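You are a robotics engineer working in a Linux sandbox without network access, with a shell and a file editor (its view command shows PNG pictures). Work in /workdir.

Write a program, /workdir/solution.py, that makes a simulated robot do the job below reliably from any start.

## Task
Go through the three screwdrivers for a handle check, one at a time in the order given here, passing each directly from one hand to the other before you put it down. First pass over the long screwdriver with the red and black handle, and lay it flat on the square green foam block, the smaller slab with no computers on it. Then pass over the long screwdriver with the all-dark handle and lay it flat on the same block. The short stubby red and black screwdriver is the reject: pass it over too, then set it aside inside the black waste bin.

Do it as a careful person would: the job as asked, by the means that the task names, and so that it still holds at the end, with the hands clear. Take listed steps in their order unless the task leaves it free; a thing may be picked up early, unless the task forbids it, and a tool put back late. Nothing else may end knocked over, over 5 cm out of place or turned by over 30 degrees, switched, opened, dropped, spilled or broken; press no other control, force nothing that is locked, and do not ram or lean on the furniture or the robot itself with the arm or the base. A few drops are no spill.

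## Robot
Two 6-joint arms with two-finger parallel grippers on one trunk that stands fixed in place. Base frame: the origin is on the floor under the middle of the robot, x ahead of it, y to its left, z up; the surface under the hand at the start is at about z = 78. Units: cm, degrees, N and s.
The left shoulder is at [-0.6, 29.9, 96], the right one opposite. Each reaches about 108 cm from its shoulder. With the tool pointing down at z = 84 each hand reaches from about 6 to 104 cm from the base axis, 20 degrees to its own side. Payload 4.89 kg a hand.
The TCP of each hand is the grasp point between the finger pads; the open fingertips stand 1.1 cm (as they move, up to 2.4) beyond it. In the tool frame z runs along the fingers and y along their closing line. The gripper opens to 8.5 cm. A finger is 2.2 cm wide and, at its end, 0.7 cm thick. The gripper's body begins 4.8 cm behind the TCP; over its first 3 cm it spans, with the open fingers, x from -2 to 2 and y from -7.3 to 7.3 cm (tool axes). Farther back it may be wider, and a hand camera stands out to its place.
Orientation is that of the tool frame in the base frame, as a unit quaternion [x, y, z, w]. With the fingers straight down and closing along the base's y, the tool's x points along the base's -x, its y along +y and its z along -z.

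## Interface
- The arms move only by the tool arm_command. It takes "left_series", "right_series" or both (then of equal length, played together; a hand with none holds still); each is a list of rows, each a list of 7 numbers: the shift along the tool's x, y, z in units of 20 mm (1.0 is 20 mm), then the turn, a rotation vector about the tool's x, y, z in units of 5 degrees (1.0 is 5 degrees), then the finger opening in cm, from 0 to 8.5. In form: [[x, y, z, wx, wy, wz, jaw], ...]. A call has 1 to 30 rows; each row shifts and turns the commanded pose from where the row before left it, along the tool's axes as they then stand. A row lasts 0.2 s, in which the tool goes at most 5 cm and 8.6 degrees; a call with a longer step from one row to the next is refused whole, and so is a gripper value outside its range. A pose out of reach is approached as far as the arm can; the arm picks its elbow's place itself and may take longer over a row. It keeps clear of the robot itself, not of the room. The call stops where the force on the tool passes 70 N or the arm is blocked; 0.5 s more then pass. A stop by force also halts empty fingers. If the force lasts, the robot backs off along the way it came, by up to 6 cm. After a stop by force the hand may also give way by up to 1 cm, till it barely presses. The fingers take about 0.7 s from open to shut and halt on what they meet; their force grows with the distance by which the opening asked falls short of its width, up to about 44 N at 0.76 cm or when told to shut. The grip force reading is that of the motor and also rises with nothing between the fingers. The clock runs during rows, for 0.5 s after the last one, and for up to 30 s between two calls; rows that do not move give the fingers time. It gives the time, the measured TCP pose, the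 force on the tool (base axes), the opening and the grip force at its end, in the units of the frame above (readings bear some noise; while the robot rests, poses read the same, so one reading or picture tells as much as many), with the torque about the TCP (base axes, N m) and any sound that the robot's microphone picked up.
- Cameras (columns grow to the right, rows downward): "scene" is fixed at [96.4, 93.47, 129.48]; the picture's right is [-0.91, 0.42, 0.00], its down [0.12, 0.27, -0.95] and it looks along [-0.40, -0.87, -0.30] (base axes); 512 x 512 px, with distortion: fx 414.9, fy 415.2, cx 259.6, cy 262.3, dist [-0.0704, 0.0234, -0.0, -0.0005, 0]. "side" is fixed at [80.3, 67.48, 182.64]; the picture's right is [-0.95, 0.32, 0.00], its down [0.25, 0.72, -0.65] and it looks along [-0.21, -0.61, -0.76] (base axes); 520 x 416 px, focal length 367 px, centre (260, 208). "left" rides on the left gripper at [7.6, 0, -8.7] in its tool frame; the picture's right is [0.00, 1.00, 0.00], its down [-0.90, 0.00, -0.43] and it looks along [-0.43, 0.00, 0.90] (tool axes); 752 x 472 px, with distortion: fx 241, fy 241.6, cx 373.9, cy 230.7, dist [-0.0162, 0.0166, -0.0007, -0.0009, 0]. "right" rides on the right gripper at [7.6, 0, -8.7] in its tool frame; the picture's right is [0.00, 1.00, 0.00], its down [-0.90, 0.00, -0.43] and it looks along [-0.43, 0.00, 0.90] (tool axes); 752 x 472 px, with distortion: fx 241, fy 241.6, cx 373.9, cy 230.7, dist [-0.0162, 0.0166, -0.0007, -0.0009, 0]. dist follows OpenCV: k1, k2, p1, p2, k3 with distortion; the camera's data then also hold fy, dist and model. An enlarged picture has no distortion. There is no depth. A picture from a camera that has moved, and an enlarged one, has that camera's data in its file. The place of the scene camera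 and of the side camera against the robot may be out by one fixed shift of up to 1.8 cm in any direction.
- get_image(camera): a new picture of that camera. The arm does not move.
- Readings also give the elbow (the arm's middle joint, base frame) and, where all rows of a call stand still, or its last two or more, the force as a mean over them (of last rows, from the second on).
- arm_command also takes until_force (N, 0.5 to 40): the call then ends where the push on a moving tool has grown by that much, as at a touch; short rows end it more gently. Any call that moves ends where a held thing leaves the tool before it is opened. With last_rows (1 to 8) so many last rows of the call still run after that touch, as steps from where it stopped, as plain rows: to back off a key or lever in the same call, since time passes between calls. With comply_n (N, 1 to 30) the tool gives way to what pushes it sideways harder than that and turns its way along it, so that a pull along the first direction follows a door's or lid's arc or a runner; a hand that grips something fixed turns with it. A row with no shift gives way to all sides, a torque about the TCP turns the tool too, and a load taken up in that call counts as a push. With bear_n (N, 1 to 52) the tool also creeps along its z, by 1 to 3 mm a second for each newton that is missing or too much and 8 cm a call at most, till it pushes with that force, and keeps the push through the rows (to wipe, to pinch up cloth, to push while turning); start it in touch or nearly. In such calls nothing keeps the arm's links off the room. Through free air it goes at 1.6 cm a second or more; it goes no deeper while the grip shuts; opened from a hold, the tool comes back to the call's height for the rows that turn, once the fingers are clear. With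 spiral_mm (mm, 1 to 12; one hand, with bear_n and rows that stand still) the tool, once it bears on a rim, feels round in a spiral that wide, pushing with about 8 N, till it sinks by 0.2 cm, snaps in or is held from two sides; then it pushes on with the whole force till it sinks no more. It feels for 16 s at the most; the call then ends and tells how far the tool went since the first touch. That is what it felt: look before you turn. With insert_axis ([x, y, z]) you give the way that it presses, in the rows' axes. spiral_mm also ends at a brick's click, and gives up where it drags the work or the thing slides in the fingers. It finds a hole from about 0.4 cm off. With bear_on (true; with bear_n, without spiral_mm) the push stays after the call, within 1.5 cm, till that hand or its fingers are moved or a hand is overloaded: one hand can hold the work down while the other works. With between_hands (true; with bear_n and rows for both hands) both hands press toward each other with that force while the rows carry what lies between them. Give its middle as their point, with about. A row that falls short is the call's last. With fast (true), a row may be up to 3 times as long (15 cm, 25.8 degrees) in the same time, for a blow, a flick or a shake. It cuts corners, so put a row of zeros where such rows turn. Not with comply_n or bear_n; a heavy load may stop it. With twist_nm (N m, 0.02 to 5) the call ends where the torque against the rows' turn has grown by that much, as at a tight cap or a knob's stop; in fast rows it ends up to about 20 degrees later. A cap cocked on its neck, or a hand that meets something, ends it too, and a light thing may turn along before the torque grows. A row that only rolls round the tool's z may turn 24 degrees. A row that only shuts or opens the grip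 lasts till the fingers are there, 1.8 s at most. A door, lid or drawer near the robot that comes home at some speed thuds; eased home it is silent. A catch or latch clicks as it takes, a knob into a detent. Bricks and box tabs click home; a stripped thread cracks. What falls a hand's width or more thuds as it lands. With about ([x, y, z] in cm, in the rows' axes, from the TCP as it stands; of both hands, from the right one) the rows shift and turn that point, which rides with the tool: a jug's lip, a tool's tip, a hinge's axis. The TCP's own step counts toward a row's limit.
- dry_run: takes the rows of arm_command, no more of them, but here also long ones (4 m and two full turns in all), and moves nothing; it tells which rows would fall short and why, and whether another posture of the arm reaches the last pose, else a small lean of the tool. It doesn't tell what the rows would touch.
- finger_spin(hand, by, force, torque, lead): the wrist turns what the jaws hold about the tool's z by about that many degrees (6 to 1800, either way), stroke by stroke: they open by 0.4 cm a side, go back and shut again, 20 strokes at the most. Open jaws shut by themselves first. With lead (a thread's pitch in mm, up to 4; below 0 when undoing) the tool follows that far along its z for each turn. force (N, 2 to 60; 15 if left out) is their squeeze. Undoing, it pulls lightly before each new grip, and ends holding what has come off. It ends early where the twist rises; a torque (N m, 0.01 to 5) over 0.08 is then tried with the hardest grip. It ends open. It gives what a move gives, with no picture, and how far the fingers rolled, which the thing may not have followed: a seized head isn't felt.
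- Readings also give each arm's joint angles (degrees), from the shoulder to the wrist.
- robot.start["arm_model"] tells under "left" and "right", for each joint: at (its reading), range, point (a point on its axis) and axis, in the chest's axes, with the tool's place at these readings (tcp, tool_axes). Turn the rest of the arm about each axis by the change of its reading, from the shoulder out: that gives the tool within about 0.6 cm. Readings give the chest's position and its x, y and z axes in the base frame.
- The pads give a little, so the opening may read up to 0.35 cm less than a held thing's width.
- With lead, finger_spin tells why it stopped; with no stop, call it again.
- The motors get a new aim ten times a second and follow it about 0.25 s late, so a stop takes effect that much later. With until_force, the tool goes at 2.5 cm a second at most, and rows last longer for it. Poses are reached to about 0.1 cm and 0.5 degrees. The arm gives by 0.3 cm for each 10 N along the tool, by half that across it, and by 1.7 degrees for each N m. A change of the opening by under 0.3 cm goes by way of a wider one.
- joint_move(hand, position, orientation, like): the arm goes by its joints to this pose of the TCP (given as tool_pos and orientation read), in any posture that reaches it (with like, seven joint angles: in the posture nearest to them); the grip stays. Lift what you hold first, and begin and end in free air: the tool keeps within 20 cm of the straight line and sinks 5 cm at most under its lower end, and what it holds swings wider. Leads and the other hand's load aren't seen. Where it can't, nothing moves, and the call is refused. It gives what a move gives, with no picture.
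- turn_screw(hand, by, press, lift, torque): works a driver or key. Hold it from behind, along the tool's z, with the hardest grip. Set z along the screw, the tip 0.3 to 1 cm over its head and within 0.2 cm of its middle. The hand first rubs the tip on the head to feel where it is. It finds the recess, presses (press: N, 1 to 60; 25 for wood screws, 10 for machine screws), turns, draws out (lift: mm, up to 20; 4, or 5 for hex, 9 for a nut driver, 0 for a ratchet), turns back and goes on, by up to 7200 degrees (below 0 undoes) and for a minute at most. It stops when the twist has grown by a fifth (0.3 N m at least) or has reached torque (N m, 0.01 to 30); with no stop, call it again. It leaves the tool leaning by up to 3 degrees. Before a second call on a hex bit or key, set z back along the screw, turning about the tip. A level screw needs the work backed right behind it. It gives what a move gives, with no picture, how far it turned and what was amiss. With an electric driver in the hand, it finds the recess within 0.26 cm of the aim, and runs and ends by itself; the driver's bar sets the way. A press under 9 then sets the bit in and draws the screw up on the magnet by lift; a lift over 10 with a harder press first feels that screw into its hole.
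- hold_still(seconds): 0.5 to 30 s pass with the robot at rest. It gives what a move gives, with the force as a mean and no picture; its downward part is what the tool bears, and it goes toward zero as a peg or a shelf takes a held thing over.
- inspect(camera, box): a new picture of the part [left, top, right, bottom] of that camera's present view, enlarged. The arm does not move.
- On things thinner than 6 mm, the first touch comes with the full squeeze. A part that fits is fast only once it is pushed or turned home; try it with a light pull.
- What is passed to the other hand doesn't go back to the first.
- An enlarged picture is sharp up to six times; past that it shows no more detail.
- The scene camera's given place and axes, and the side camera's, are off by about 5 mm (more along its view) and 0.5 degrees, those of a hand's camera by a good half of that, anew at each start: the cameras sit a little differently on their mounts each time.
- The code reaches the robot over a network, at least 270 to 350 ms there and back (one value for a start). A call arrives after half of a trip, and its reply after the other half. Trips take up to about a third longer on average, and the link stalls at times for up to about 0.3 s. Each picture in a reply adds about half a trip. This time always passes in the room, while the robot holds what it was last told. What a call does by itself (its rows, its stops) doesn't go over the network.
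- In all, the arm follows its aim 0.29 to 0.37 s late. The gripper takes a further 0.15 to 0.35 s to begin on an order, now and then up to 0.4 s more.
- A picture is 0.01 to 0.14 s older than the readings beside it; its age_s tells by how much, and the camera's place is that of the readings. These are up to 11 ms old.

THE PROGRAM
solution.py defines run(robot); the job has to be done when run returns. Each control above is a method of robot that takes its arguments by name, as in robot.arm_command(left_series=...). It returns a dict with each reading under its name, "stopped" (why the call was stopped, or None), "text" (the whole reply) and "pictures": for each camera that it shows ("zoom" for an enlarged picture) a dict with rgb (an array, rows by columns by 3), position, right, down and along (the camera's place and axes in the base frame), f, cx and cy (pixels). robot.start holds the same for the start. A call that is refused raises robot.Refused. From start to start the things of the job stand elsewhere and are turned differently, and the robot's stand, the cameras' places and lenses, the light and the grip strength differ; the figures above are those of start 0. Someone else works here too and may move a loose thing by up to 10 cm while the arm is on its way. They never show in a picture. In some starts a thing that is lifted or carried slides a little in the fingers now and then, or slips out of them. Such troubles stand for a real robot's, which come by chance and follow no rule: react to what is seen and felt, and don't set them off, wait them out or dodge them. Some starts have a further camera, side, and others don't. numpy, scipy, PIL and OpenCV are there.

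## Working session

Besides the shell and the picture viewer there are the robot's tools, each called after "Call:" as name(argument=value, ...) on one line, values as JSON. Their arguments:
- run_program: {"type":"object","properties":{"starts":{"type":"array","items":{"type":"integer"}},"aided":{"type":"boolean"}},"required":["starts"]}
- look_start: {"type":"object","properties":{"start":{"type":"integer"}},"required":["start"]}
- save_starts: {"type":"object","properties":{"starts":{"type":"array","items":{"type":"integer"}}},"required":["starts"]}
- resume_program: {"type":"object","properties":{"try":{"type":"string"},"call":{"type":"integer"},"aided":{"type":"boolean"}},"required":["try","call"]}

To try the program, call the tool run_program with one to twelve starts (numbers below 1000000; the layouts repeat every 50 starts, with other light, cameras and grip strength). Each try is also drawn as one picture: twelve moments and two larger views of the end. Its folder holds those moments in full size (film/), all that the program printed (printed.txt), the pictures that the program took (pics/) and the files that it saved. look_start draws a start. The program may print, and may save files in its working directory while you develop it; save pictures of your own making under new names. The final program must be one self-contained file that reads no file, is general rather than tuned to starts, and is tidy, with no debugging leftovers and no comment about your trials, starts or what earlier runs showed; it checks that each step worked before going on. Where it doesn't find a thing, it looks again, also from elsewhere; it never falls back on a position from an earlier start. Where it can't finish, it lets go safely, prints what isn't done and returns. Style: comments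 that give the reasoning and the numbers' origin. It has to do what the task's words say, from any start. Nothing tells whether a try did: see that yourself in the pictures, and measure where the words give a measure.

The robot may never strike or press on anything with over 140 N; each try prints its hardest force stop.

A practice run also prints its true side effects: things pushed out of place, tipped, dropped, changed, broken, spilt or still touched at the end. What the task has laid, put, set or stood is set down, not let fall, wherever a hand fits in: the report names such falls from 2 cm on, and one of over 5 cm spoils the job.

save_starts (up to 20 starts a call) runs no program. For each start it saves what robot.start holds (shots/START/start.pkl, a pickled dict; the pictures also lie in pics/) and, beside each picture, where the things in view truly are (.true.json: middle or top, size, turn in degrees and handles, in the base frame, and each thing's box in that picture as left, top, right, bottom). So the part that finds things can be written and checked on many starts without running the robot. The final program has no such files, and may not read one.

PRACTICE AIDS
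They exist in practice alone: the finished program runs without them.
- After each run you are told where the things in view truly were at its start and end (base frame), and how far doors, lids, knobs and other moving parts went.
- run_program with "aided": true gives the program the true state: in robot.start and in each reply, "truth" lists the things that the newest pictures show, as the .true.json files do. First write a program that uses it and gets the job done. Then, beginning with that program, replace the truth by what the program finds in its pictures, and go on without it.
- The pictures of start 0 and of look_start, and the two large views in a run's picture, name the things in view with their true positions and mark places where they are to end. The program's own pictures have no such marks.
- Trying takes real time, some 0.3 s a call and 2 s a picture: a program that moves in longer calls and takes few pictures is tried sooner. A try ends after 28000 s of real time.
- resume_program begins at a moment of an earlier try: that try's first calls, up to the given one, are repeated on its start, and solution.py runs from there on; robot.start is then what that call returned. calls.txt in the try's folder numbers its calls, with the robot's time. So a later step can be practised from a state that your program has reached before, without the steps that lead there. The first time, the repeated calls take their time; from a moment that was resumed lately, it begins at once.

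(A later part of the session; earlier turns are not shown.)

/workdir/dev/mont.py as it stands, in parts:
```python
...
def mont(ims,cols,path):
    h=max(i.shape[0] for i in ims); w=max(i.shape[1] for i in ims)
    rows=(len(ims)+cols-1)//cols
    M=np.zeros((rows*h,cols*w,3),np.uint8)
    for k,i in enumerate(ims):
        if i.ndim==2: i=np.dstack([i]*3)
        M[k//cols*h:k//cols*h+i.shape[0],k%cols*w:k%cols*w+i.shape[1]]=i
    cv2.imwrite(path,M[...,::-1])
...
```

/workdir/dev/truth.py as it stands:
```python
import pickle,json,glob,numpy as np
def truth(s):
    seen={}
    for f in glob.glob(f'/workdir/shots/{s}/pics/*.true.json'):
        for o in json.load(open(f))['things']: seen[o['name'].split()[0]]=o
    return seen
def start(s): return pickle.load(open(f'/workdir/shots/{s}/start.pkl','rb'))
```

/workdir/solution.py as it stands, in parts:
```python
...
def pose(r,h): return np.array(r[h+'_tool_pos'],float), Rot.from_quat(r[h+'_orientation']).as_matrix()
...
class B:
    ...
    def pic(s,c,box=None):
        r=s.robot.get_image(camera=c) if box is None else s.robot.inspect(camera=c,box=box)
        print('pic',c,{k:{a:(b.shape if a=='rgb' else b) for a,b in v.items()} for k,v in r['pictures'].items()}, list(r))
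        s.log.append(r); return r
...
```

View /workdir/dev/m2.png

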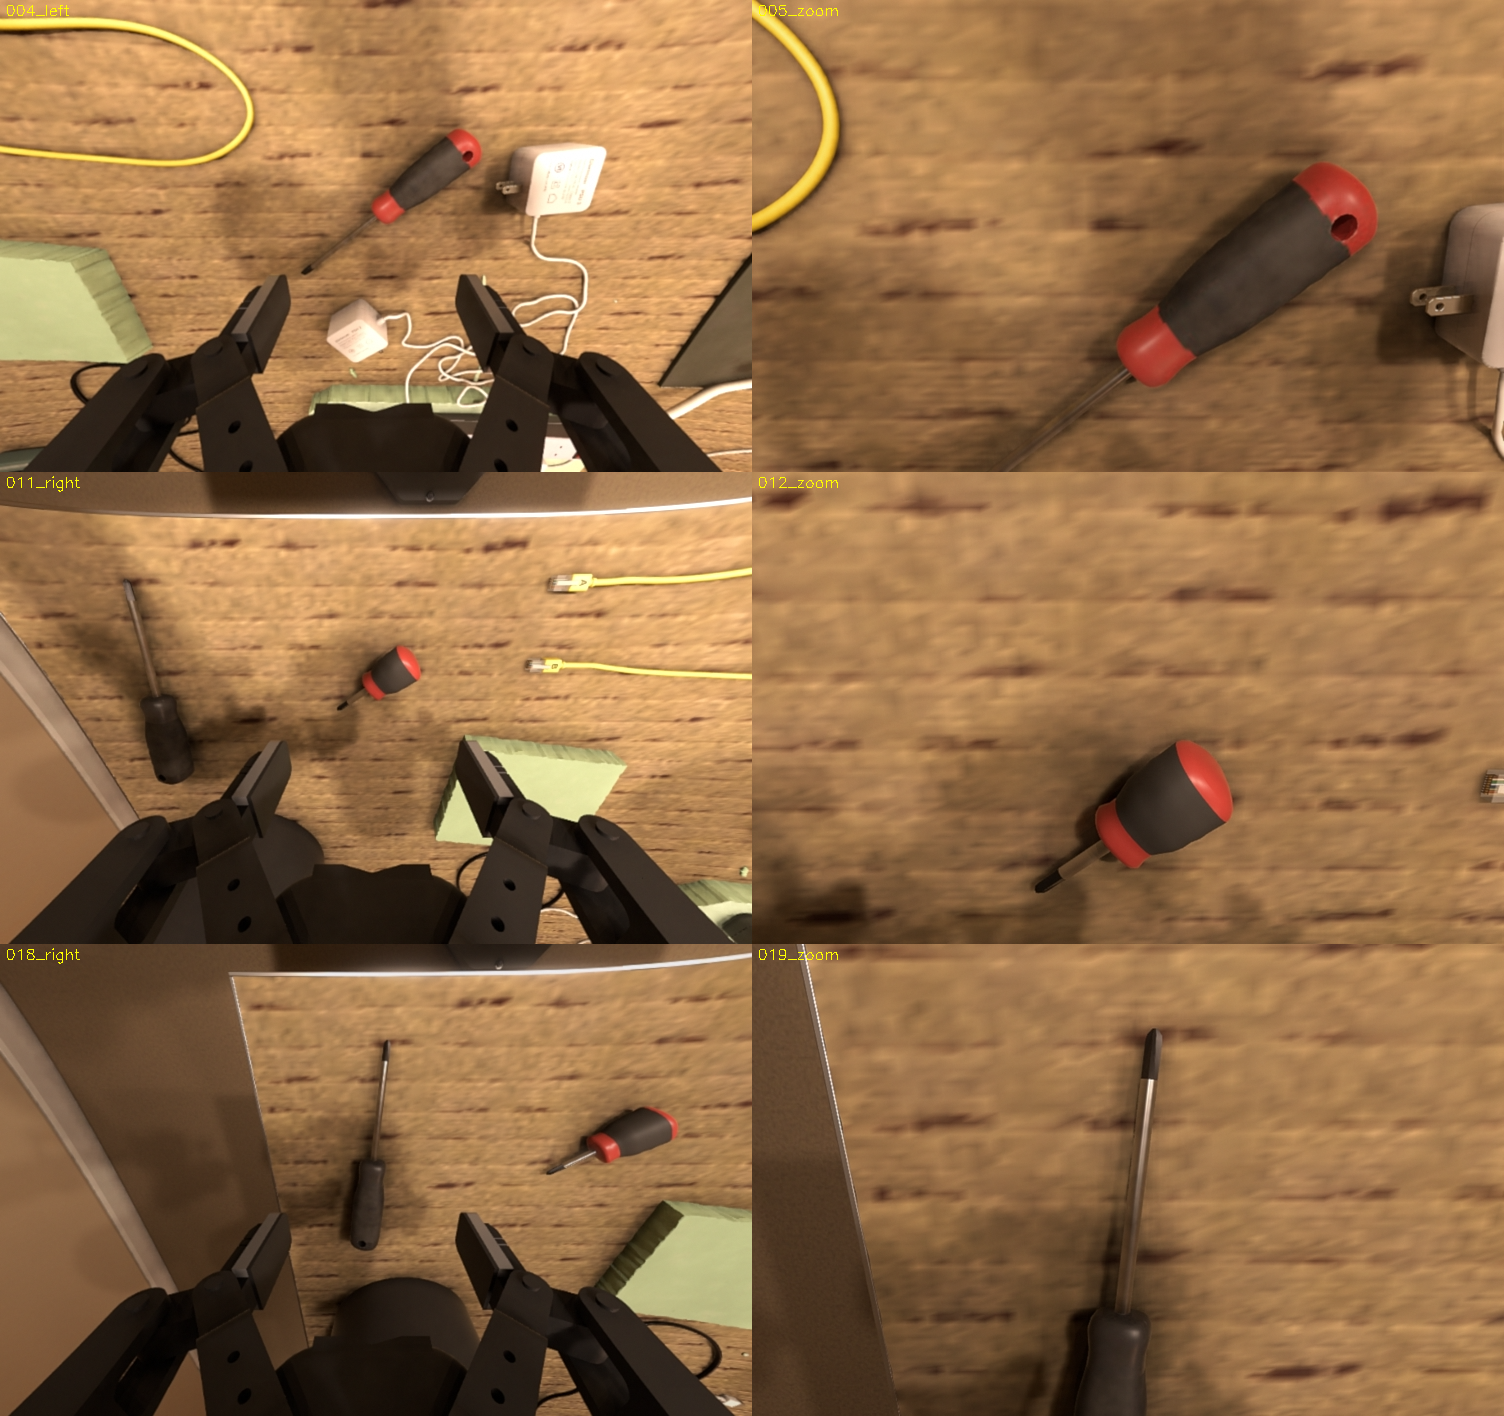

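View /workdir/dev/m.png

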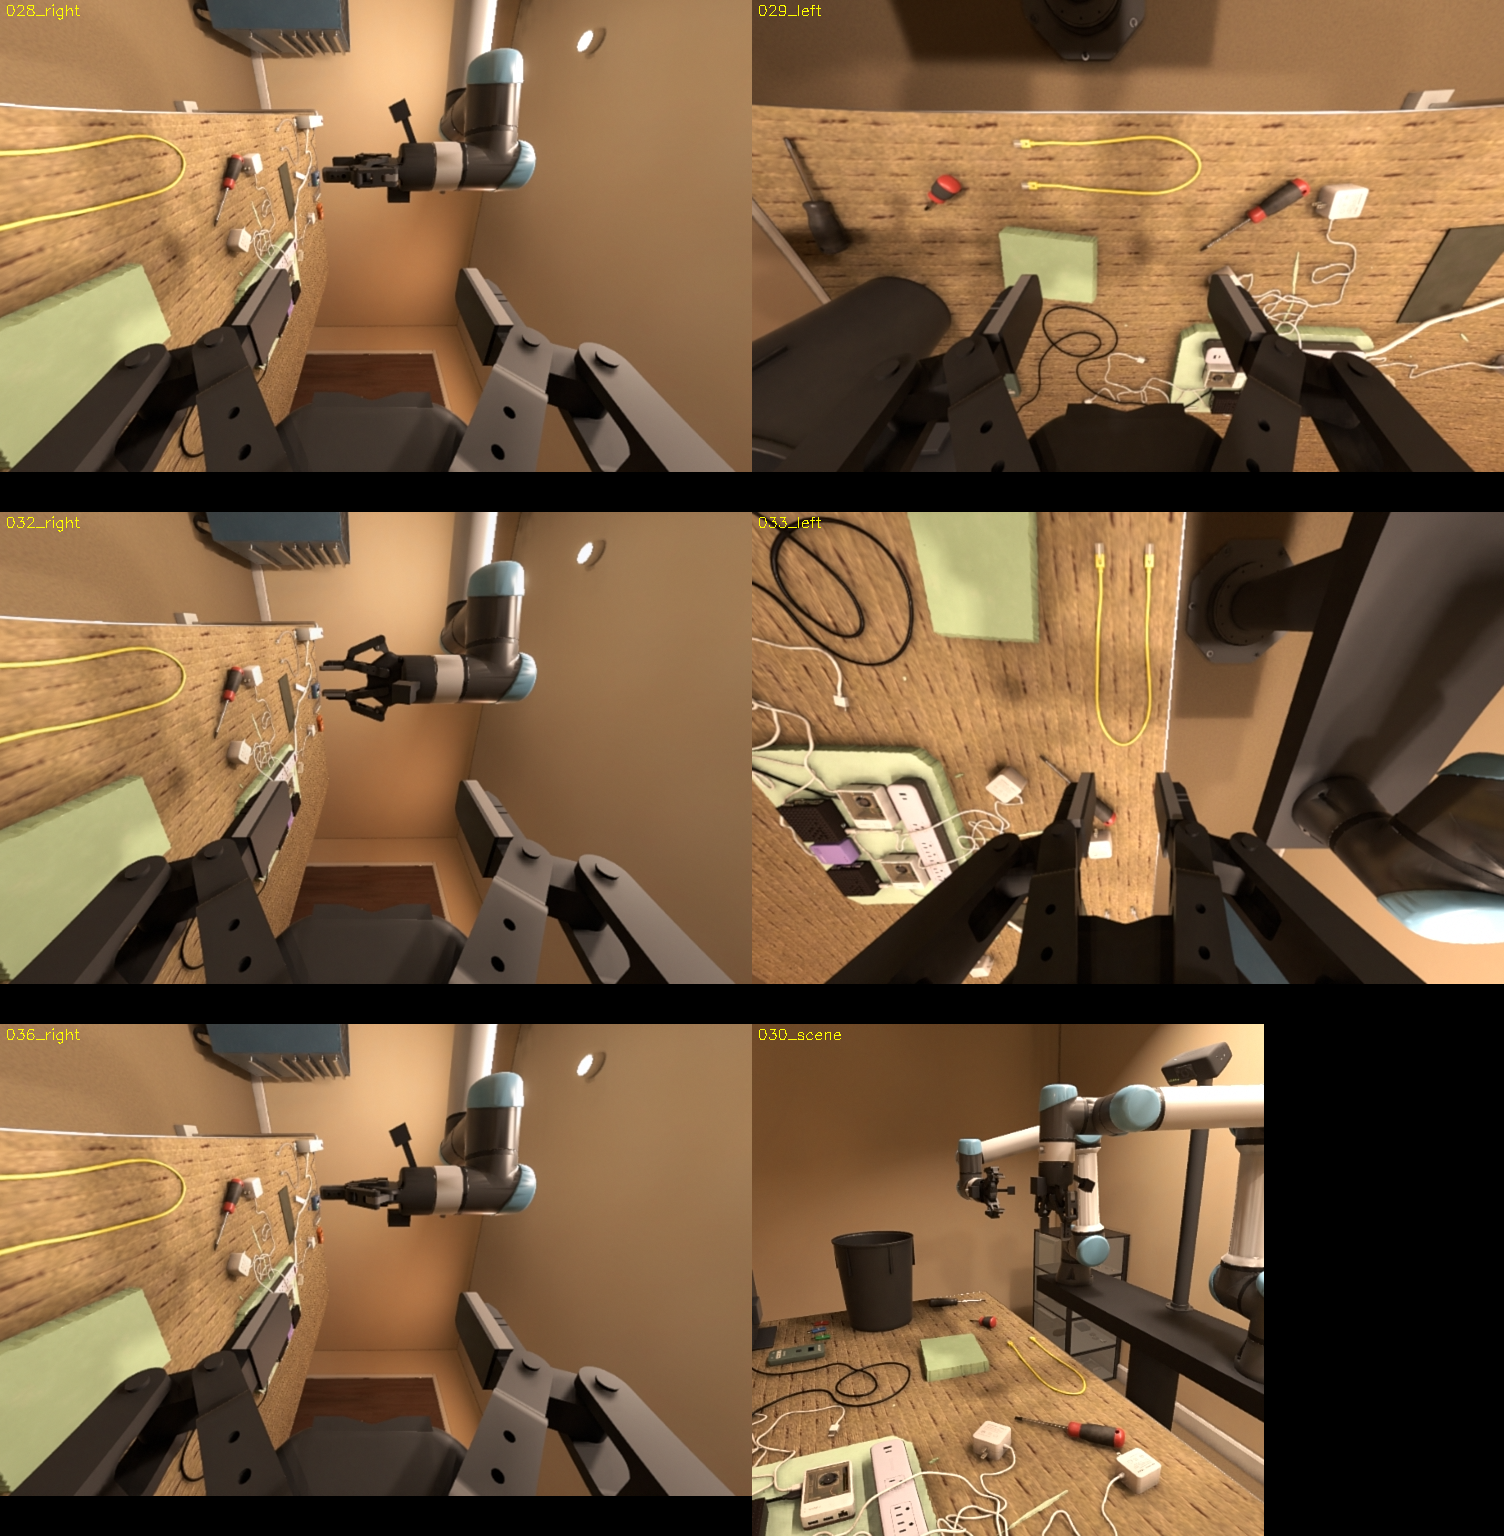

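```bash
cd /workdir; cat > dev/geo.py <<'E'
import numpy as np,cv2,json
def load(path):
    p=json.load(open(path+'.json')); p={k:(np.array(v) if isinstance(v,list) else v) for k,v in p.items()}
    p['rgb']=cv2.imread(path+'.png')[...,::-1].copy(); return p
def project(pic,P):
    d=np.asarray(P,float)-pic['position']
    z=np.maximum(d@pic['along'],1e-3); x=d@pic['right']/z; y=d@pic['down']/z
    if 'dist' in pic:
        k1,k2,p1,p2,k3=pic['dist']; r=x*x+y*y; g=1+k1*r+k2*r*r+k3*r**3
        x,y=x*g+2*p1*x*y+p2*(r+2*x*x),y*g+p1*(r+2*y*y)+2*p2*x*y
    return np.stack([pic['f']*x+pic['cx'],pic.get('fy',pic['f'])*y+pic['cy']],-1)
def plane(pic,o,u,v,us,vs,res,grid=True):
    a=np.arange(*us,res); b=np.arange(*vs,res)
    P=np.array(o)+a[None,:,None]*np.array(u)+b[:,None,None]*np.array(v)
    uv=project(pic,P).astype(np.float32)
    im=cv2.remap(pic['rgb'],uv[...,0],uv[...,1],cv2.INTER_CUBIC)
    if grid:
        g=im.copy()
        st=grid if grid is not True else 1
        for k in range(int(np.ceil(us[0])),int(us[1])+1):
            if k%st==0:
                x=int(round((k-us[0])/res)); cv2.line(g,(x,0),(x,im.shape[0]),(0,255,255) if k%5==0 else (255,255,255),1)
                if k%5==0: cv2.putText(im,str(k),(x+2,12),0,0.45,(0,255,255),1)
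        for k in range(int(np.ceil(vs[0])),int(vs[1])+1):
            if k%st==0:
                y=int(round((k-vs[0])/res)); cv2.line(g,(0,y),(im.shape[1],y),(0,255,255) if k%5==0 else (255,255,255),1)
                if k%5==0: cv2.putText(im,str(k),(2,y-2),0,0.45,(0,255,255),1)
        im=cv2.addWeighted(im,0.75,g,0.25,0)
    return im
E
python3 - <<'E'
import sys; sys.path.insert(0,'dev')
from geo import *; from mont import mont; from truth import *
T=truth(0); P='runs/003_start0/pics/'
ims=[]
for n,f in (('flat','004_left'),('flat','005_zoom'),('cross','018_right'),('stubby','012_zoom'),('stubby','018_right')):
    a=np.radians(T[n]['yaw']); u=[np.cos(a),np.sin(a),0]; v=[np.sin(a),-np.cos(a),0]
    ims.append(plane(load(P+f),T[n]['centre'],u,v,(-12,12),(-3,3),0.02))
mont(ims,1,'dev/m.png')
ims=[]
for s in (0,1,3,4,9,11,13,19):
    T=truth(s); a=np.radians(T['foam']['yaw']); u=[np.cos(a),np.sin(a),0]; v=[np.sin(a),-np.cos(a),0]
    ims.append(plane(start(s)['pictures']['left'],[*T['foam']['centre'][:2],80.5],u,v,(-14,14),(-14,14),0.08))
mont(ims,4,'dev/m2.png')
E
```

```text
(no output)
```

View /workdir/dev/m.png

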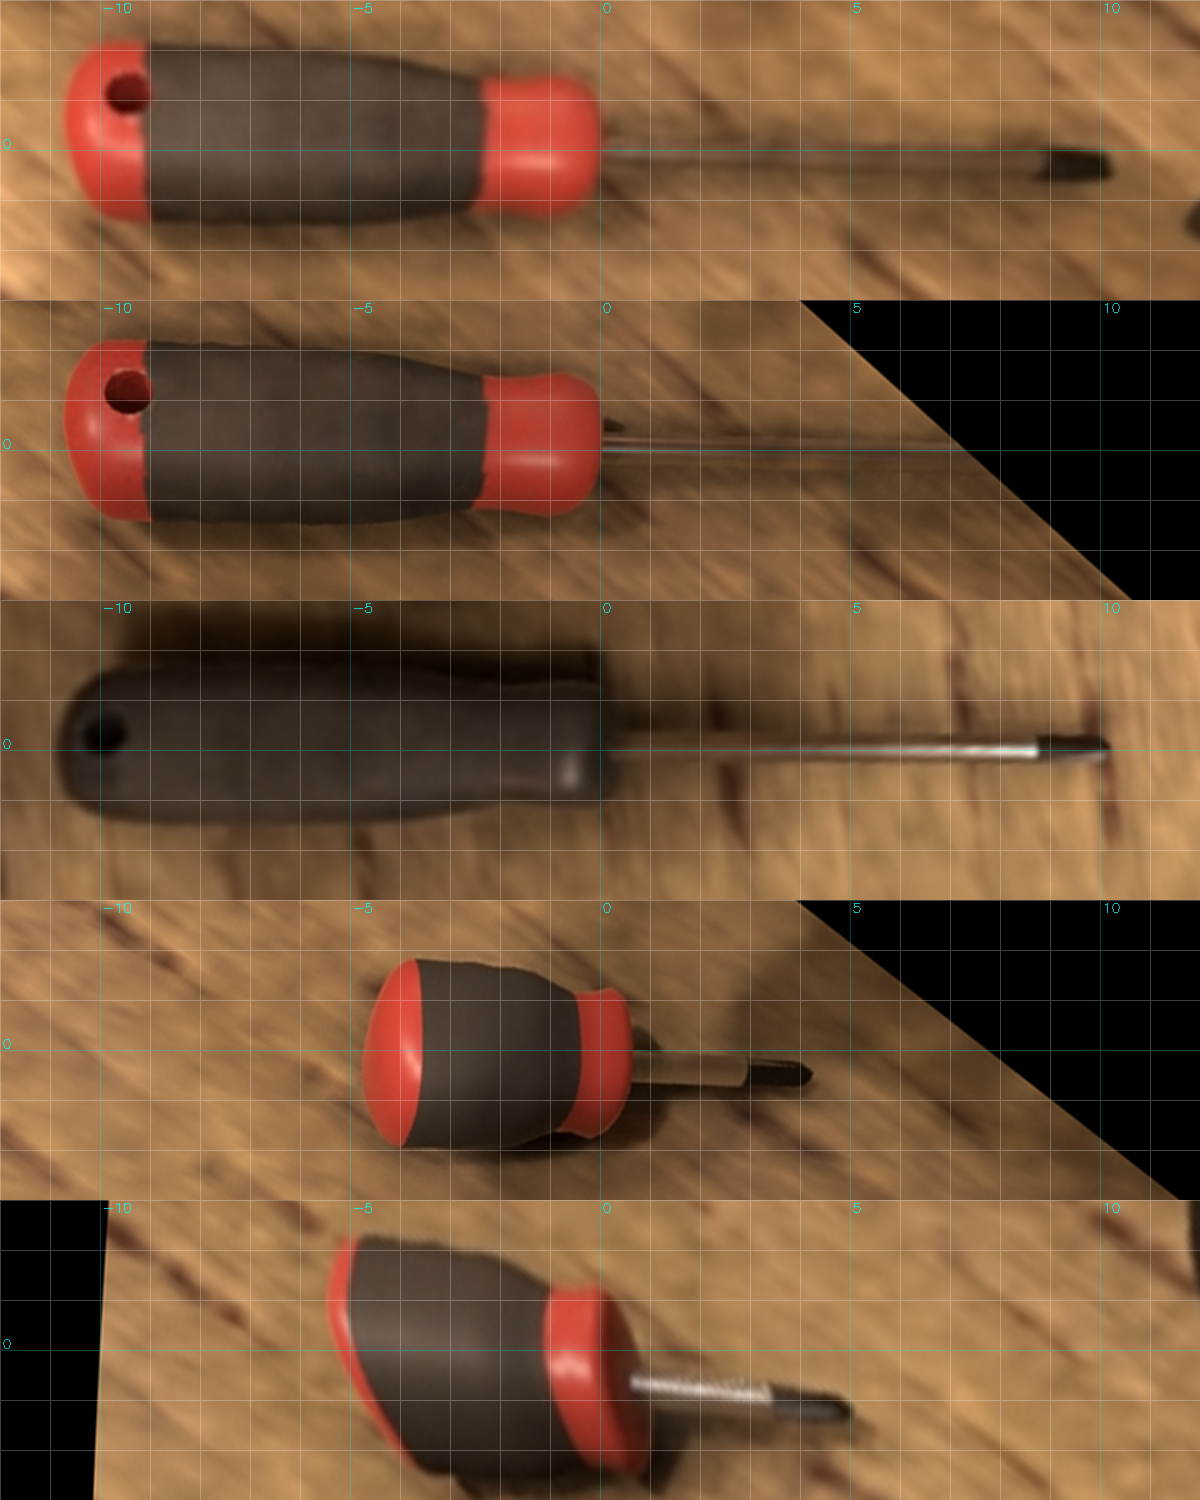

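View /workdir/dev/m2.png

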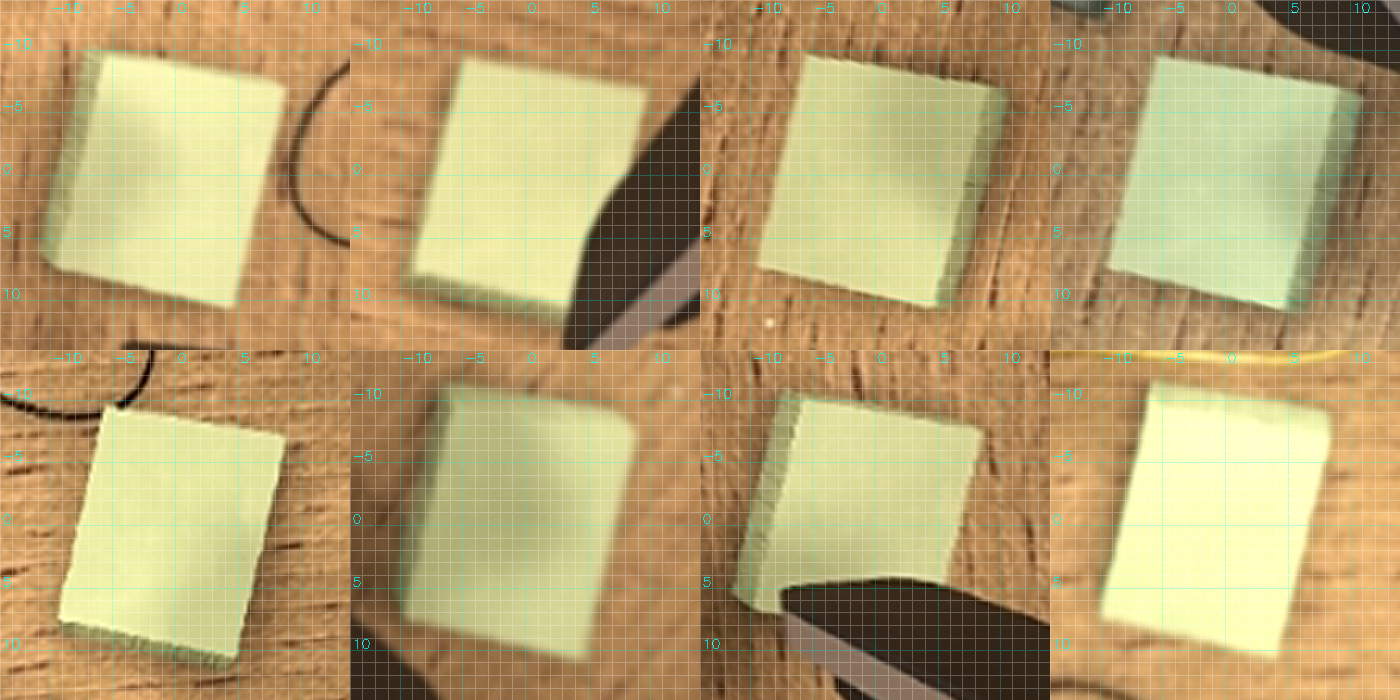

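```bash
cd /workdir; python3 - <<'E'
import sys; sys.path.insert(0,'dev')
from geo import *; from mont import mont; from truth import *
P='runs/003_start0/pics/'
ims=[]
for f in ('028_right','032_right','036_right'):
    ims.append(plane(load(P+f),[50,15,112],[-1,0,0],[0,0,-1],(-10,17),(-32,4),0.055))
mont(ims,3,'dev/m.png')
ims=[]
for s in (6,2,1,9):
    T=truth(s); p=start(s)['pictures']['scene']; c=np.array(T['waste']['centre']); d=c-p['position']; d[2]=0; d/=np.linalg.norm(d)
    ims.append(plane(p,[c[0],c[1],78],[d[1],-d[0],0],[0,0,-1],(-15,15),(-33,7),0.08))
mont(ims,4,'dev/m2.png')
E
```

```text
(no output)
```

View /workdir/dev/m.png

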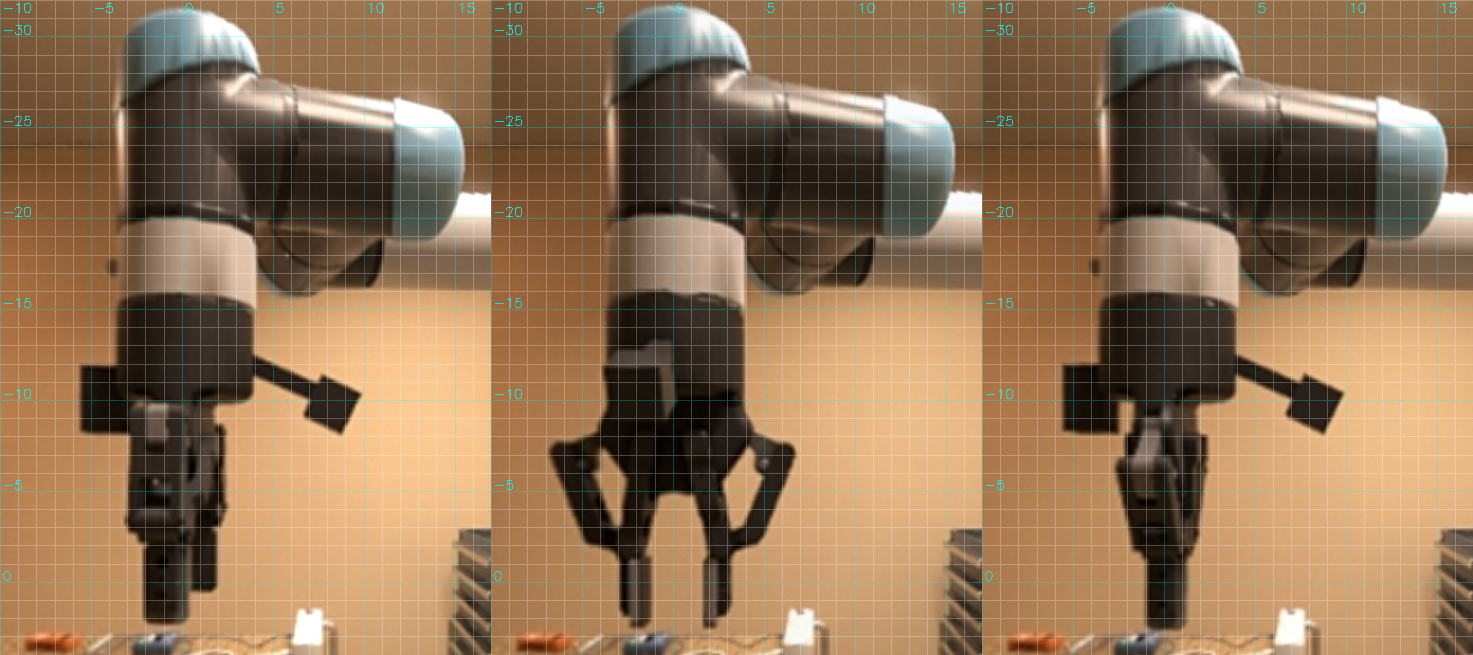

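View /workdir/dev/m2.png

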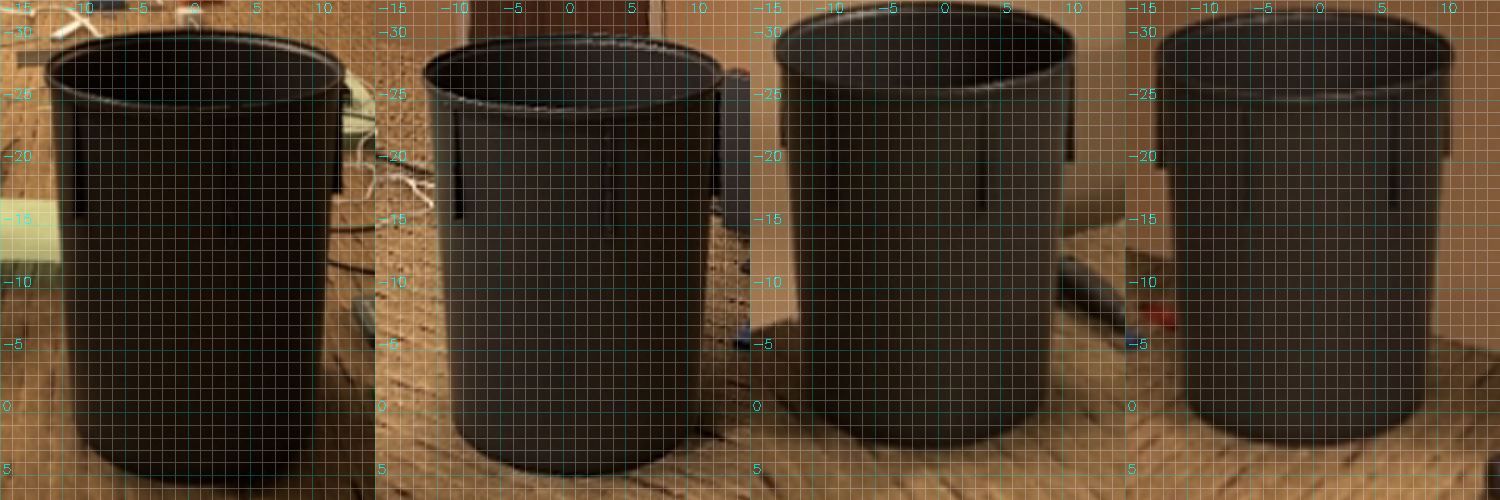

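```bash
mkdir -p /workdir/src; cd /workdir; cat > src/a_geometry.py <<'E'
import itertools
from collections import namedtuple

import cv2
import numpy as np
from scipy.spatial.transform import Rotation

UP = np.array([0.0, 0.0, 1.0])
OTHER = {"left": "right", "right": "left"}
SIDE = {"left": 1.0, "right": -1.0}      # sign of y on that hand's side

# ---------------------------------------------------------------------------
# The things of the job. Lengths are in cm, angles in degrees throughout.
# ---------------------------------------------------------------------------

DESK = 78.0                              # height of the desk top, as given
FOAM_SIZE = (17.5, 14.7, 2.5)            # measured in rectified pictures
BIN_FOOT, BIN_RIM, BIN_HEIGHT = 9.6, 12.0, 27.0   # outer radii and height, likewise

# A screwdriver is a solid of revolution; s runs along its axis from the butt.
#   profile: (s, radius) of the handle      red: stretches of s that are red
#   slope:   how far the tip hangs when it lies on a level surface
#   first, second: the s at which the giving and the taking hand hold it
Driver = namedtuple("Driver", "name length profile red slope first second giver")

RED = Driver("long red and black screwdriver", 21.2,
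             ((0, 0.6), (0.4, 1.3), (1.2, 1.7), (5.8, 1.65), (8.3, 1.25), (9.6, 1.35), (10.3, 1.15), (10.6, 0.6)),
             ((0, 1.6), (8.2, 10.6)), 3.0, 2.6, 6.5, "left")
DARK = Driver("long dark screwdriver", 20.4,
              ((0, 0.6), (0.4, 1.2), (1.3, 1.55), (5.6, 1.55), (8.2, 1.15), (9.7, 1.2), (10.3, 1.05), (10.5, 0.6)),
              (), 3.0, 2.6, 6.5, "right")
STUBBY = Driver("stubby screwdriver", 9.4,
                ((0, 0.6), (0.35, 1.35), (0.9, 1.8), (2.8, 1.75), (4.1, 1.35), (4.7, 1.45), (5.2, 1.0)),
                ((0, 0.9), (4.1, 5.2)), 8.0, 2.2, 7.7, "left")
SHAFT_RADIUS = 0.3

Pose = namedtuple("Pose", "p R")         # TCP, and the tool's axes as columns
Line = namedtuple("Line", "butt axis")   # a screwdriver, in the base frame or (a hold) in the tool's


def unit(v):
    return np.asarray(v, float) / np.linalg.norm(v)


def turned(v, axis, angle):
    """v turned about the unit vector axis (Rodrigues' formula)."""
    c, s = np.cos(np.radians(angle)), np.sin(np.radians(angle))
    return v * c + np.cross(axis, v) * s + axis * (axis @ v) * (1 - c)


def heading(yaw, rise=0.0):
    yaw, rise = np.radians(yaw), np.radians(rise)
    return np.array([np.cos(yaw) * np.cos(rise), np.sin(yaw) * np.cos(rise), np.sin(rise)])


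def yaw_of(v):
    return np.degrees(np.arctan2(v[1], v[0]))


def angle_between(a, b):
    return np.degrees(np.arccos(np.clip(a @ b, -1, 1)))


def point_on(line, s):
    return line.butt + np.multiply.outer(s, line.axis)


def radius_at(driver, s):
    return np.interp(s, *zip(*driver.profile), right=SHAFT_RADIUS)


def resting(driver, s, xy, yaw, surface):
    """The screwdriver lying on a level surface, with its point s over xy."""
    axis = heading(yaw, -driver.slope)
    along, radius = np.array(driver.profile).T
    height = np.max(radius - (along - s) * axis[2]) - 0.1      # the grip's flats lie 1 mm inside the profile
    return Line(np.array([xy[0], xy[1], surface + height]) - s * axis, axis)


def hold_at(s, angle, depth):
    """A hold: the point s lies depth beyond the TCP, the axis at angle from the tool's x towards its z."""
    axis = np.array([np.cos(np.radians(angle)), 0.0, np.sin(np.radians(angle))])
    return Line(np.array([0.0, 0.0, depth]) - s * axis, axis)


def in_base(pose, hold):
    return Line(pose.p + pose.R @ hold.butt, pose.R @ hold.axis)


def in_tool(pose, line):
    return Line(pose.R.T @ (line.butt - pose.p), pose.R.T @ line.axis)


def tool_pose(hold, line, roll):
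    """The tool pose that brings a hold onto a line: from above, rolled about the line by roll."""
    y = turned(unit(np.cross(line.axis, UP)), line.axis, roll) * np.sign(hold.axis[0])
    closing = np.array([0.0, 1.0, 0.0])
    R = np.c_[line.axis, y, np.cross(line.axis, y)] @ np.array([hold.axis, closing, np.cross(hold.axis, closing)])
    return Pose(line.butt - R @ hold.butt, R)


def backed(pose, by):
    return Pose(pose.p - by * pose.R[:, 2], pose.R)


def raised(pose, by):
    return Pose(pose.p + by * UP, pose.R)


# ---------------------------------------------------------------------------
# The arms: posture and bulk. The controller doesn't keep the links off the
# room, and the wrist is level with the bin's rim when the fingers are at the
# desk, so every pose and path is checked against this model first.
# ---------------------------------------------------------------------------

# From robot.start["arm_model"], for the left arm; the right is its mirror image.
SHOULDER = np.array([6.0, 42.0, 96.0])
UPPER_ARM, FOREARM, WRIST_ASIDE, WRIST_AHEAD, TOOL_LENGTH = 42.5, 39.2, 13.4, 10.0, 24.2
LINK_RADIUS = 4.2                        # measured 3.8 to 4.0 in a picture from the other hand

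Posture = namedtuple("Posture", "elbow wrist1 wrist2 wrist3 slack spin")


def posture(hand, pose):
    """Where the joints stand for a tool pose, elbow up, or None if that is out of reach.

    slack is the reach in hand (cm); spin is the last joint's angle.
    """
    mirror = np.array([1.0, SIDE[hand], 1.0])
    x, z = pose.R[:, 0] * mirror, pose.R[:, 2] * mirror
    wrist3 = pose.p * mirror - TOOL_LENGTH * z
    out = wrist3 - SHOULDER
    span = np.hypot(out[0], out[1])
    if span < 25:                        # folded up against its own shoulder
        return None
    ahead = heading(yaw_of(out) + np.degrees(np.arcsin(WRIST_ASIDE / span)))
    aside = np.cross(UP, ahead)
    if abs(z @ aside) > 0.9:             # within 25 degrees of the wrist's singular line
        return None
    bend = unit(np.cross(z, aside))
    wrist2 = wrist3 - WRIST_AHEAD * bend
    wrist1 = wrist2 + WRIST_ASIDE * aside
    reach = np.linalg.norm(wrist1 - SHOULDER)
    slack = UPPER_ARM + FOREARM - reach
    if slack < 0.8 or reach < 20:
        return None
    lift = np.degrees(np.arccos((UPPER_ARM ** 2 + reach ** 2 - FOREARM ** 2) / (2 * UPPER_ARM * reach)))
    elbow = SHOULDER + UPPER_ARM * turned((wrist1 - SHOULDER) / reach, aside, -lift)
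    spin = np.degrees(np.arctan2(np.cross(bend, x) @ z, -bend @ x))
    return Posture(elbow * mirror, wrist1 * mirror, wrist2 * mirror, wrist3 * mirror, slack, spin)


def fingertip(opening):
    """How far the tips stand beyond the TCP: 2.4 shut, 1.1 open, on the arc of a 5.7 cm link."""
    return 2.42 - 5.7 + np.sqrt(5.7 ** 2 - (opening / 2 - 0.57) ** 2)


def lowest_fingertip(pose, opening):
    """Height of the lowest corner of the fingers, which are 2.2 wide and 0.7 thick."""
    x, y, z = pose.R[2]
    return pose.p[2] + z * fingertip(opening) - 1.1 * abs(x) - (opening / 2 + 0.7) * abs(y)


def hand_balls(opening):
    """The hand as balls (x, y, z, radius) in the tool frame; the first four are the finger pads."""
    half = opening / 2
    balls = [(0, k * (half + 0.4), fingertip(opening) - back, 1.2) for k in (-1, 1) for back in (1.0, 2.8)]
    balls += [(0, k * (half + 1.6), -3.6, 2.1) for k in (-1, 1)]           # finger links
    balls += [(0, k * 5.0, -7.2, 2.3) for k in (-1, 1)]                    # knuckles
    balls += [(8.3, 0, -9.8, 2.2), (5.3, 0, -11.5, 1.2), (-3.8, 0, -10, 2.8)]   # camera, its stalk, plug
    balls += [(0, 0, -8, 3.3)] + [(0, 0, z, LINK_RADIUS) for z in np.arange(-12.5, -28, -2.5)]
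    return np.array(balls, float)


def arm_balls(hand, pose, opening):
    """Hand, wrist and forearm as balls in the base frame, or None if the pose is out of reach."""
    joints = posture(hand, pose)
    if joints is None or abs(joints.spin) > 170:       # the last joint ends at 175
        return None
    balls = hand_balls(opening)
    balls[:, :3] = pose.p + balls[:, :3] @ pose.R.T
    # The housings stand about 2 cm out past their joints.
    links = [np.linspace(joints.wrist3, joints.wrist2 + 0.15 * (joints.wrist2 - joints.wrist3), 6),
             np.linspace(joints.wrist2, joints.wrist1 + 0.15 * (joints.wrist1 - joints.wrist2), 7),
             np.linspace(joints.wrist1, joints.elbow, 12)]
    centres = np.vstack(links)
    return np.vstack([balls, np.c_[centres, np.full(len(centres), LINK_RADIUS)]])


def driver_balls(driver, line):
    s = np.arange(1.0, driver.length + 0.5, 1.5)
    return np.c_[point_on(line, s), radius_at(driver, s)]


def gap_between(a, b):
    return np.min(np.linalg.norm(a[:, None, :3] - b[None, :, :3], axis=2) - a[:, None, 3] - b[None, :, 3])


def gap_to_bin(balls, centre):
    """Least distance to the bin's wall, from inside or outside; the wall counts as 0.8 thick."""
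    foot, wall = np.array([BIN_FOOT - 0.2, DESK]), np.array([BIN_RIM - BIN_FOOT - 0.2, BIN_HEIGHT])
    section = np.c_[np.linalg.norm(balls[:, :2] - centre, axis=1), balls[:, 2]] - foot
    nearest = np.outer(np.clip(section @ wall / (wall @ wall), 0, 1), wall)
    return np.min(np.linalg.norm(section - nearest, axis=1) - balls[:, 3]) - 0.4
E
cat > dev/t_kin.py <<'E'
exec(open('/workdir/src/a_geometry.py').read())
import sys; sys.path.insert(0,'/workdir/dev')
from truth import *
for s in (0,3,14):
    d=start(s)
    for h in ('left','right'):
        P=Pose(np.array(d[h+'_tool_pos']),Rotation.from_quat(d[h+'_orientation']).as_matrix())
        j=posture(h,P); print(j.elbow.round(1),d[h+'_elbow'],round(j.spin,1),d[h+'_joint angles'][-1])
import time
# flattest deposit in the bin
c=np.array([82.,-35.])
for name,drv,hold in [('shaft%d'%a,STUBBY,hold_at(7.7,180+a,1.0)) for a in (30,45,60,80)]+[('handle%d'%a,STUBBY,hold_at(2.2,a,1.2)) for a in (8,172,35,145)]:
  res={}
  t=time.time()
  rng=np.random.default_rng(0)
  for rise in ((10,20,30,40,50,65) if name[0]=='s' else (0,-10,-20,-35)):
   for lift in ((0,) if name[0]=='s' else (0,1.5,3)):
    best=(-9,)
    def f(v):
        yaw,roll,dx,dy=v
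        ax=heading(yaw,rise); al,ra=np.array(drv.profile+((9.4,0.1),)).T
        h=np.max(ra*np.cos(np.radians(rise))-al*ax[2])
        line=Line(np.array([c[0]+dx,c[1]+dy,78.4+h+lift]),ax)
        P=tool_pose(hold,line,roll); b=arm_balls('right',P,1.5 if name[0]=='s' else 4.5)
        if b is None: return -9,None
        return gap_to_bin(np.vstack([b,driver_balls(drv,line)]),c) if np.hypot(*(P.p[:2]-c))<9 else -9,P
    for yaw in range(0,360,45):
        v=np.array([yaw,0,0,0.]); g,P=f(v)
        for it in range(120):
            w=v+rng.normal(size=4)*[15,6,1.2,1.2]*(1-it/140); g2,P2=f(w)
            if g2>g: v,g,P=w,g2,P2
        if g>best[0]: best=(g,v,P)
    print(name,rise,lift,'gap %.1f'%best[0],best[1].round(0),'z',best[2].R[:,2].round(2),'tcp',(best[2].p-[*c,0]).round(1))
E
python3 dev/t_kin.py
```

```text
[  2.1  44.1 138.3] [2.06, 43.67, 138.44] 28.7 28.7
[ -1.5 -43.3 137.8] [-1.58, -42.74, 137.83] 9.7 9.8
[  3.7  43.3 138.4] [3.3, 42.65, 138.32] 29.8 29.8
[ -4.  -40.1 137.3] [-3.86, -39.38, 137.43] -10.6 -10.6
[  6.3  41.8 138.5] [5.82, 41.43, 138.22] 32.0 32.1
[ -2.9 -39.5 137.5] [-2.87, -38.62, 137.25] -15.8 -15.8
shaft30 10 0 gap -1.2 [201. -31.   5.  -5.] z [ 0.18  0.54 -0.82] tcp [-2.2 -7.9 82.2]
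shaft30 20 0 gap 0.0 [-55. -19.  -7.   3.] z [-0.35 -0.01 -0.94] tcp [-2.1 -3.3 83.4]
shaft30 30 0 gap 1.0 [73. 24. -5. -4.] z [-0.35  0.07 -0.93] tcp [-3.1  2.  84.3]
shaft30 40 0 gap 1.7 [99. 24. -4. -3.] z [-0.36  0.07 -0.93] tcp [-4.2  2.5 85.1]
shaft30 50 0 gap 2.1 [159.   7.  -1.  -1.] z [-0.35  0.01 -0.93] tcp [-5.3  0.8 85.8]
shaft30 65 0 gap 0.3 [194.   0.  -4.  -1.] z [-0.56 -0.14 -0.82] tcp [-7.  -1.8 86.5]
shaft45 10 0 gap -1.2 [261.  -6.  -1.  -1.] z [ 0.02  0.58 -0.82] tcp [-2.1 -8.7 82.2]
shaft45 20 0 gap -1.9 [312.   9.   2.  -0.] z [-0.2   0.39 -0.9 ] tcp [ 6.7 -6.  83.3]
shaft45 30 0 gap 0.8 [334.  -7.  -7.   1.] z [-0.27  0.04 -0.96] tcp [-0.7 -1.7 84.3]
shaft45 40 0 gap 1.7 [286. -25.  -4.   4.] z [-0.32  0.04 -0.95] tcp [-2.4 -1.5 85.1]
shaft45 50 0 gap 1.9 [80. 16. -3. -2.] z [-0.19  0.1  -0.98] tcp [-2.1  3.  85.9]
shaft45 65 0 gap 2.2 [120.   8.  -2.   1.] z [-0.25  0.24 -0.94] tcp [-3.6  4.  86.6]
shaft60 10 0 gap -1.0 [170. -28.  -0.   1.] z [ 0.81  0.1  -0.58] tcp [-8.5  2.1 81.9]
shaft60 20 0 gap -1.1 [289.   5.   1.  -1.] z [-0.16  0.62 -0.76] tcp [ 3.4 -8.3 83.2]
shaft60 30 0 gap -1.7 [281.   3.   1.  -2.] z [-0.07  0.5  -0.87] tcp [ 1.9 -8.8 84.2]
shaft60 40 0 gap 0.6 [ 2.  0. -7.  0.] z [-0.34 -0.01 -0.94] tcp [-1.2  0.3 85.1]
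shaft60 50 0 gap 2.0 [322.  -8.  -4.   2.] z [-0.18  0.05 -0.98] tcp [-0.4 -0.6 85.9]
shaft60 65 0 gap 2.0 [105.  15.  -2.  -1.] z [-0.14  0.04 -0.99] tcp [-2.3  2.2 86.6]
shaft80 10 0 gap -0.6 [197.  -1.   0.   0.] z [ 0.9   0.27 -0.34] tcp [-7.8 -2.4 81.7]
shaft80 20 0 gap -0.6 [130.   0.  -0.   0.] z [ 0.56 -0.66 -0.5 ] tcp [-5.5  6.5 82.9]
shaft80 30 0 gap -1.5 [158.  -3.  -0.  -4.] z [ 0.72 -0.27 -0.64] tcp [-7.3 -1.5 84. ]
shaft80 40 0 gap -1.2 [126.   2.  -2.   2.] z [ 0.37 -0.52 -0.77] tcp [-5.7  6.9 84.9]
shaft80 50 0 gap -1.8 [82.  2.  0.  4.] z [-0.07 -0.49 -0.87] tcp [ 0.8  8.9 85.8]
shaft80 65 0 gap 2.1 [313.  11.  -2.   4.] z [-0.15  0.21 -0.96] tcp [-0.   1.2 86.6]
handle8 0 0 gap -1.6 [108.  21.  -3.   5.] z [-0.38  0.03 -0.93] tcp [-3.7  6.9 81.3]
handle8 0 1.5 gap -0.4 [108.  20.  -2.  -2.] z [-0.37  0.03 -0.93] tcp [-2.6  0.5 82.8]
handle8 0 3 gap 1.0 [238. -19.  -2.   3.] z [-0.35  0.05 -0.93] tcp [-2.6  1.4 84.3]
handle8 -10 0 gap -1.5 [97. 19. -4.  4.] z [-0.31 -0.07 -0.95] tcp [-3.6  5.8 81.4]
handle8 -10 1.5 gap -0.4 [263. -21.  -2.   4.] z [-0.34  0.07 -0.94] tcp [-1.8  1.4 82.9]
handle8 -10 3 gap 1.1 [81. 22. -5. -4.] z [-0.37  0.04 -0.93] tcp [-4.  -1.5 84.4]
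handle8 -20 0 gap -1.2 [298. -15.  -2.  -0.] z [-0.32  0.05 -0.95] tcp [-0.6 -2.2 82.1]
handle8 -20 1.5 gap 0.2 [393.  13.  -6.  -0.] z [-0.29  0.08 -0.95] tcp [-3.7  0.9 83.6]
handle8 -20 3 gap -0.7 [240. -10.  -3.   2.] z [-0.05  0.26 -0.96] tcp [-3.9 -0.5 85.1]
handle8 -35 0 gap 0.3 [13.  3. -7. -2.] z [-0.45 -0.06 -0.89] tcp [-5.1 -1.4 83.7]
handle8 -35 1.5 gap 1.1 [28.  0. -7. -3.] z [-0.41 -0.2  -0.89] tcp [-4.7 -2.1 85.2]
handle8 -35 3 gap 1.2 [51.  4. -5. -5.] z [-0.34 -0.31 -0.89] tcp [-3.7 -3.6 86.7]
handle172 0 0 gap -1.7 [128.  17.  -2.   3.] z [-0.31 -0.07 -0.95] tcp [-2.5  4.9 81.3]
handle172 0 1.5 gap -0.4 [238. -21.  -2.   1.] z [-0.37  0.07 -0.93] tcp [-2.8 -1.4 82.8]
handle172 0 3 gap 0.5 [215. -10.  -0.   0.] z [-0.21  0.05 -0.98] tcp [-1.9 -1.1 84.4]
handle172 -10 0 gap -1.7 [104.  19.  -2.   2.] z [-0.31 -0.1  -0.95] tcp [-2.1  4.2 81.4]
handle172 -10 1.5 gap -0.4 [84. 22. -3. -2.] z [-0.36  0.01 -0.93] tcp [-2.8  0.3 82.9]
handle172 -10 3 gap 1.0 [-98. -20.  -3.   2.] z [-0.34  0.07 -0.94] tcp [-3.1 -0.6 84.4]
handle172 -20 0 gap -1.1 [45. 16. -3. -0.] z [-0.34  0.06 -0.94] tcp [-0.8  1.1 82.1]
handle172 -20 1.5 gap 0.3 [300. -18.  -4.   2.] z [-0.36  0.01 -0.93] tcp [-2.5  0.3 83.6]
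handle172 -20 3 gap 1.7 [301. -15.  -4.   0.] z [-0.33  0.03 -0.94] tcp [-2.6 -1.4 85.1]
handle172 -35 0 gap 0.3 [15.  5. -7. -2.] z [-0.46 -0.04 -0.89] tcp [-4.9 -1.2 83.7]
handle172 -35 1.5 gap 0.8 [322.  -0.  -6.   4.] z [-0.36  0.28 -0.89] tcp [-4.   2.4 85.2]
handle172 -35 3 gap 1.3 [52. -2. -4. -5.] z [-0.25 -0.38 -0.89] tcp [-2.5 -3.5 86.7]
handle35 0 0 gap -2.6 [154.   4.  -7.  -1.] z [-0.54  0.21 -0.82] tcp [-8.3 -0.6 81.2]
handle35 0 1.5 gap -2.7 [24. 35.  0. -4.] z [ 0.34  0.66 -0.67] tcp [ 1.9 -3.9 82.5]
handle35 0 3 gap -1.2 [168.  -3.  -6.   2.] z [-0.55  0.16 -0.82] tcp [-7.6  2.3 84.2]
handle35 -10 0 gap -1.8 [185.  -6.  -3.   1.] z [-0.43  0.04 -0.9 ] tcp [-4.7  1.1 81.3]
handle35 -10 1.5 gap -0.4 [177.   1.  -2.  -0.] z [-0.42  0.01 -0.91] tcp [-3.4 -0.2 82.8]
handle35 -10 3 gap 0.0 [138.   4.  -1.   2.] z [-0.35  0.24 -0.9 ] tcp [-2.5  2.9 84.3]
handle35 -20 0 gap -1.1 [220. -21.  -2.   2.] z [-0.4   0.04 -0.92] tcp [-2.8  0.6 82.1]
handle35 -20 1.5 gap 0.3 [214. -18.  -2.   3.] z [-0.37  0.06 -0.93] tcp [-3.   1.5 83.6]
handle35 -20 3 gap 1.7 [204. -11.   0.   2.] z [-0.3   0.03 -0.95] tcp [-1.4  1.1 85.1]
handle35 -35 0 gap 0.4 [259. -25.  -4.   3.] z [-0.35  0.02 -0.94] tcp [-3.5  1.1 83.7]
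handle35 -35 1.5 gap 1.8 [90. 21. -3. -3.] z [-0.3   0.03 -0.95] tcp [-2.9 -1.7 85.3]
handle35 -35 3 gap 1.9 [62.  5. -3. -3.] z [-0.06  0.03 -1.  ] tcp [-1.7 -1.3 86.8]
handle145 0 0 gap -2.7 [202.  -5.  -4.  -4.] z [-0.56 -0.15 -0.82] tcp [-5.8 -4.4 81.2]
handle145 0 1.5 gap -1.2 [-4. 44. -1. -7.] z [ 0.61  0.53 -0.59] tcp [ 0.4 -7.8 82.4]
handle145 0 3 gap -1.0 [125. -27.  -5.  -7.] z [-0.02  0.69 -0.73] tcp [-6.5 -6.  84.1]
handle145 -10 0 gap -1.9 [188.  -2.  -1.  -1.] z [-0.42 -0.02 -0.91] tcp [-2.6 -1.1 81.3]
handle145 -10 1.5 gap -0.4 [187.  -4.  -3.  -2.] z [-0.43  0.01 -0.9 ] tcp [-4.5 -2.6 82.8]
handle145 -10 3 gap 0.0 [188.  -1.  -4.   0.] z [-0.42 -0.05 -0.91] tcp [-5.3  0.1 84.3]
handle145 -20 0 gap -1.1 [221. -18.  -1.  -2.] z [-0.38  0.01 -0.93] tcp [-2.4 -2.9 82.1]
handle145 -20 1.5 gap 0.0 [213. -10.  -3.  -2.] z [-0.3  -0.02 -0.95] tcp [-4.8 -2.7 83.6]
handle145 -20 3 gap 0.1 [242.  -2.  -0.  -1.] z [-0.14 -0.22 -0.97] tcp [-1.2 -2.4 85.1]
handle145 -35 0 gap 0.4 [87. 26. -3. -0.] z [-0.36  0.06 -0.93] tcp [-2.2  1.4 83.7]
handle145 -35 1.5 gap 1.6 [104.  20.  -1.  -0.] z [-0.28 -0.04 -0.96] tcp [-1.6  1.5 85.3]
handle145 -35 3 gap 1.9 [286.  -6.  -1.  -0.] z [-0.08 -0.03 -1.  ] tcp [ 0.1 -2.  86.8]
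```

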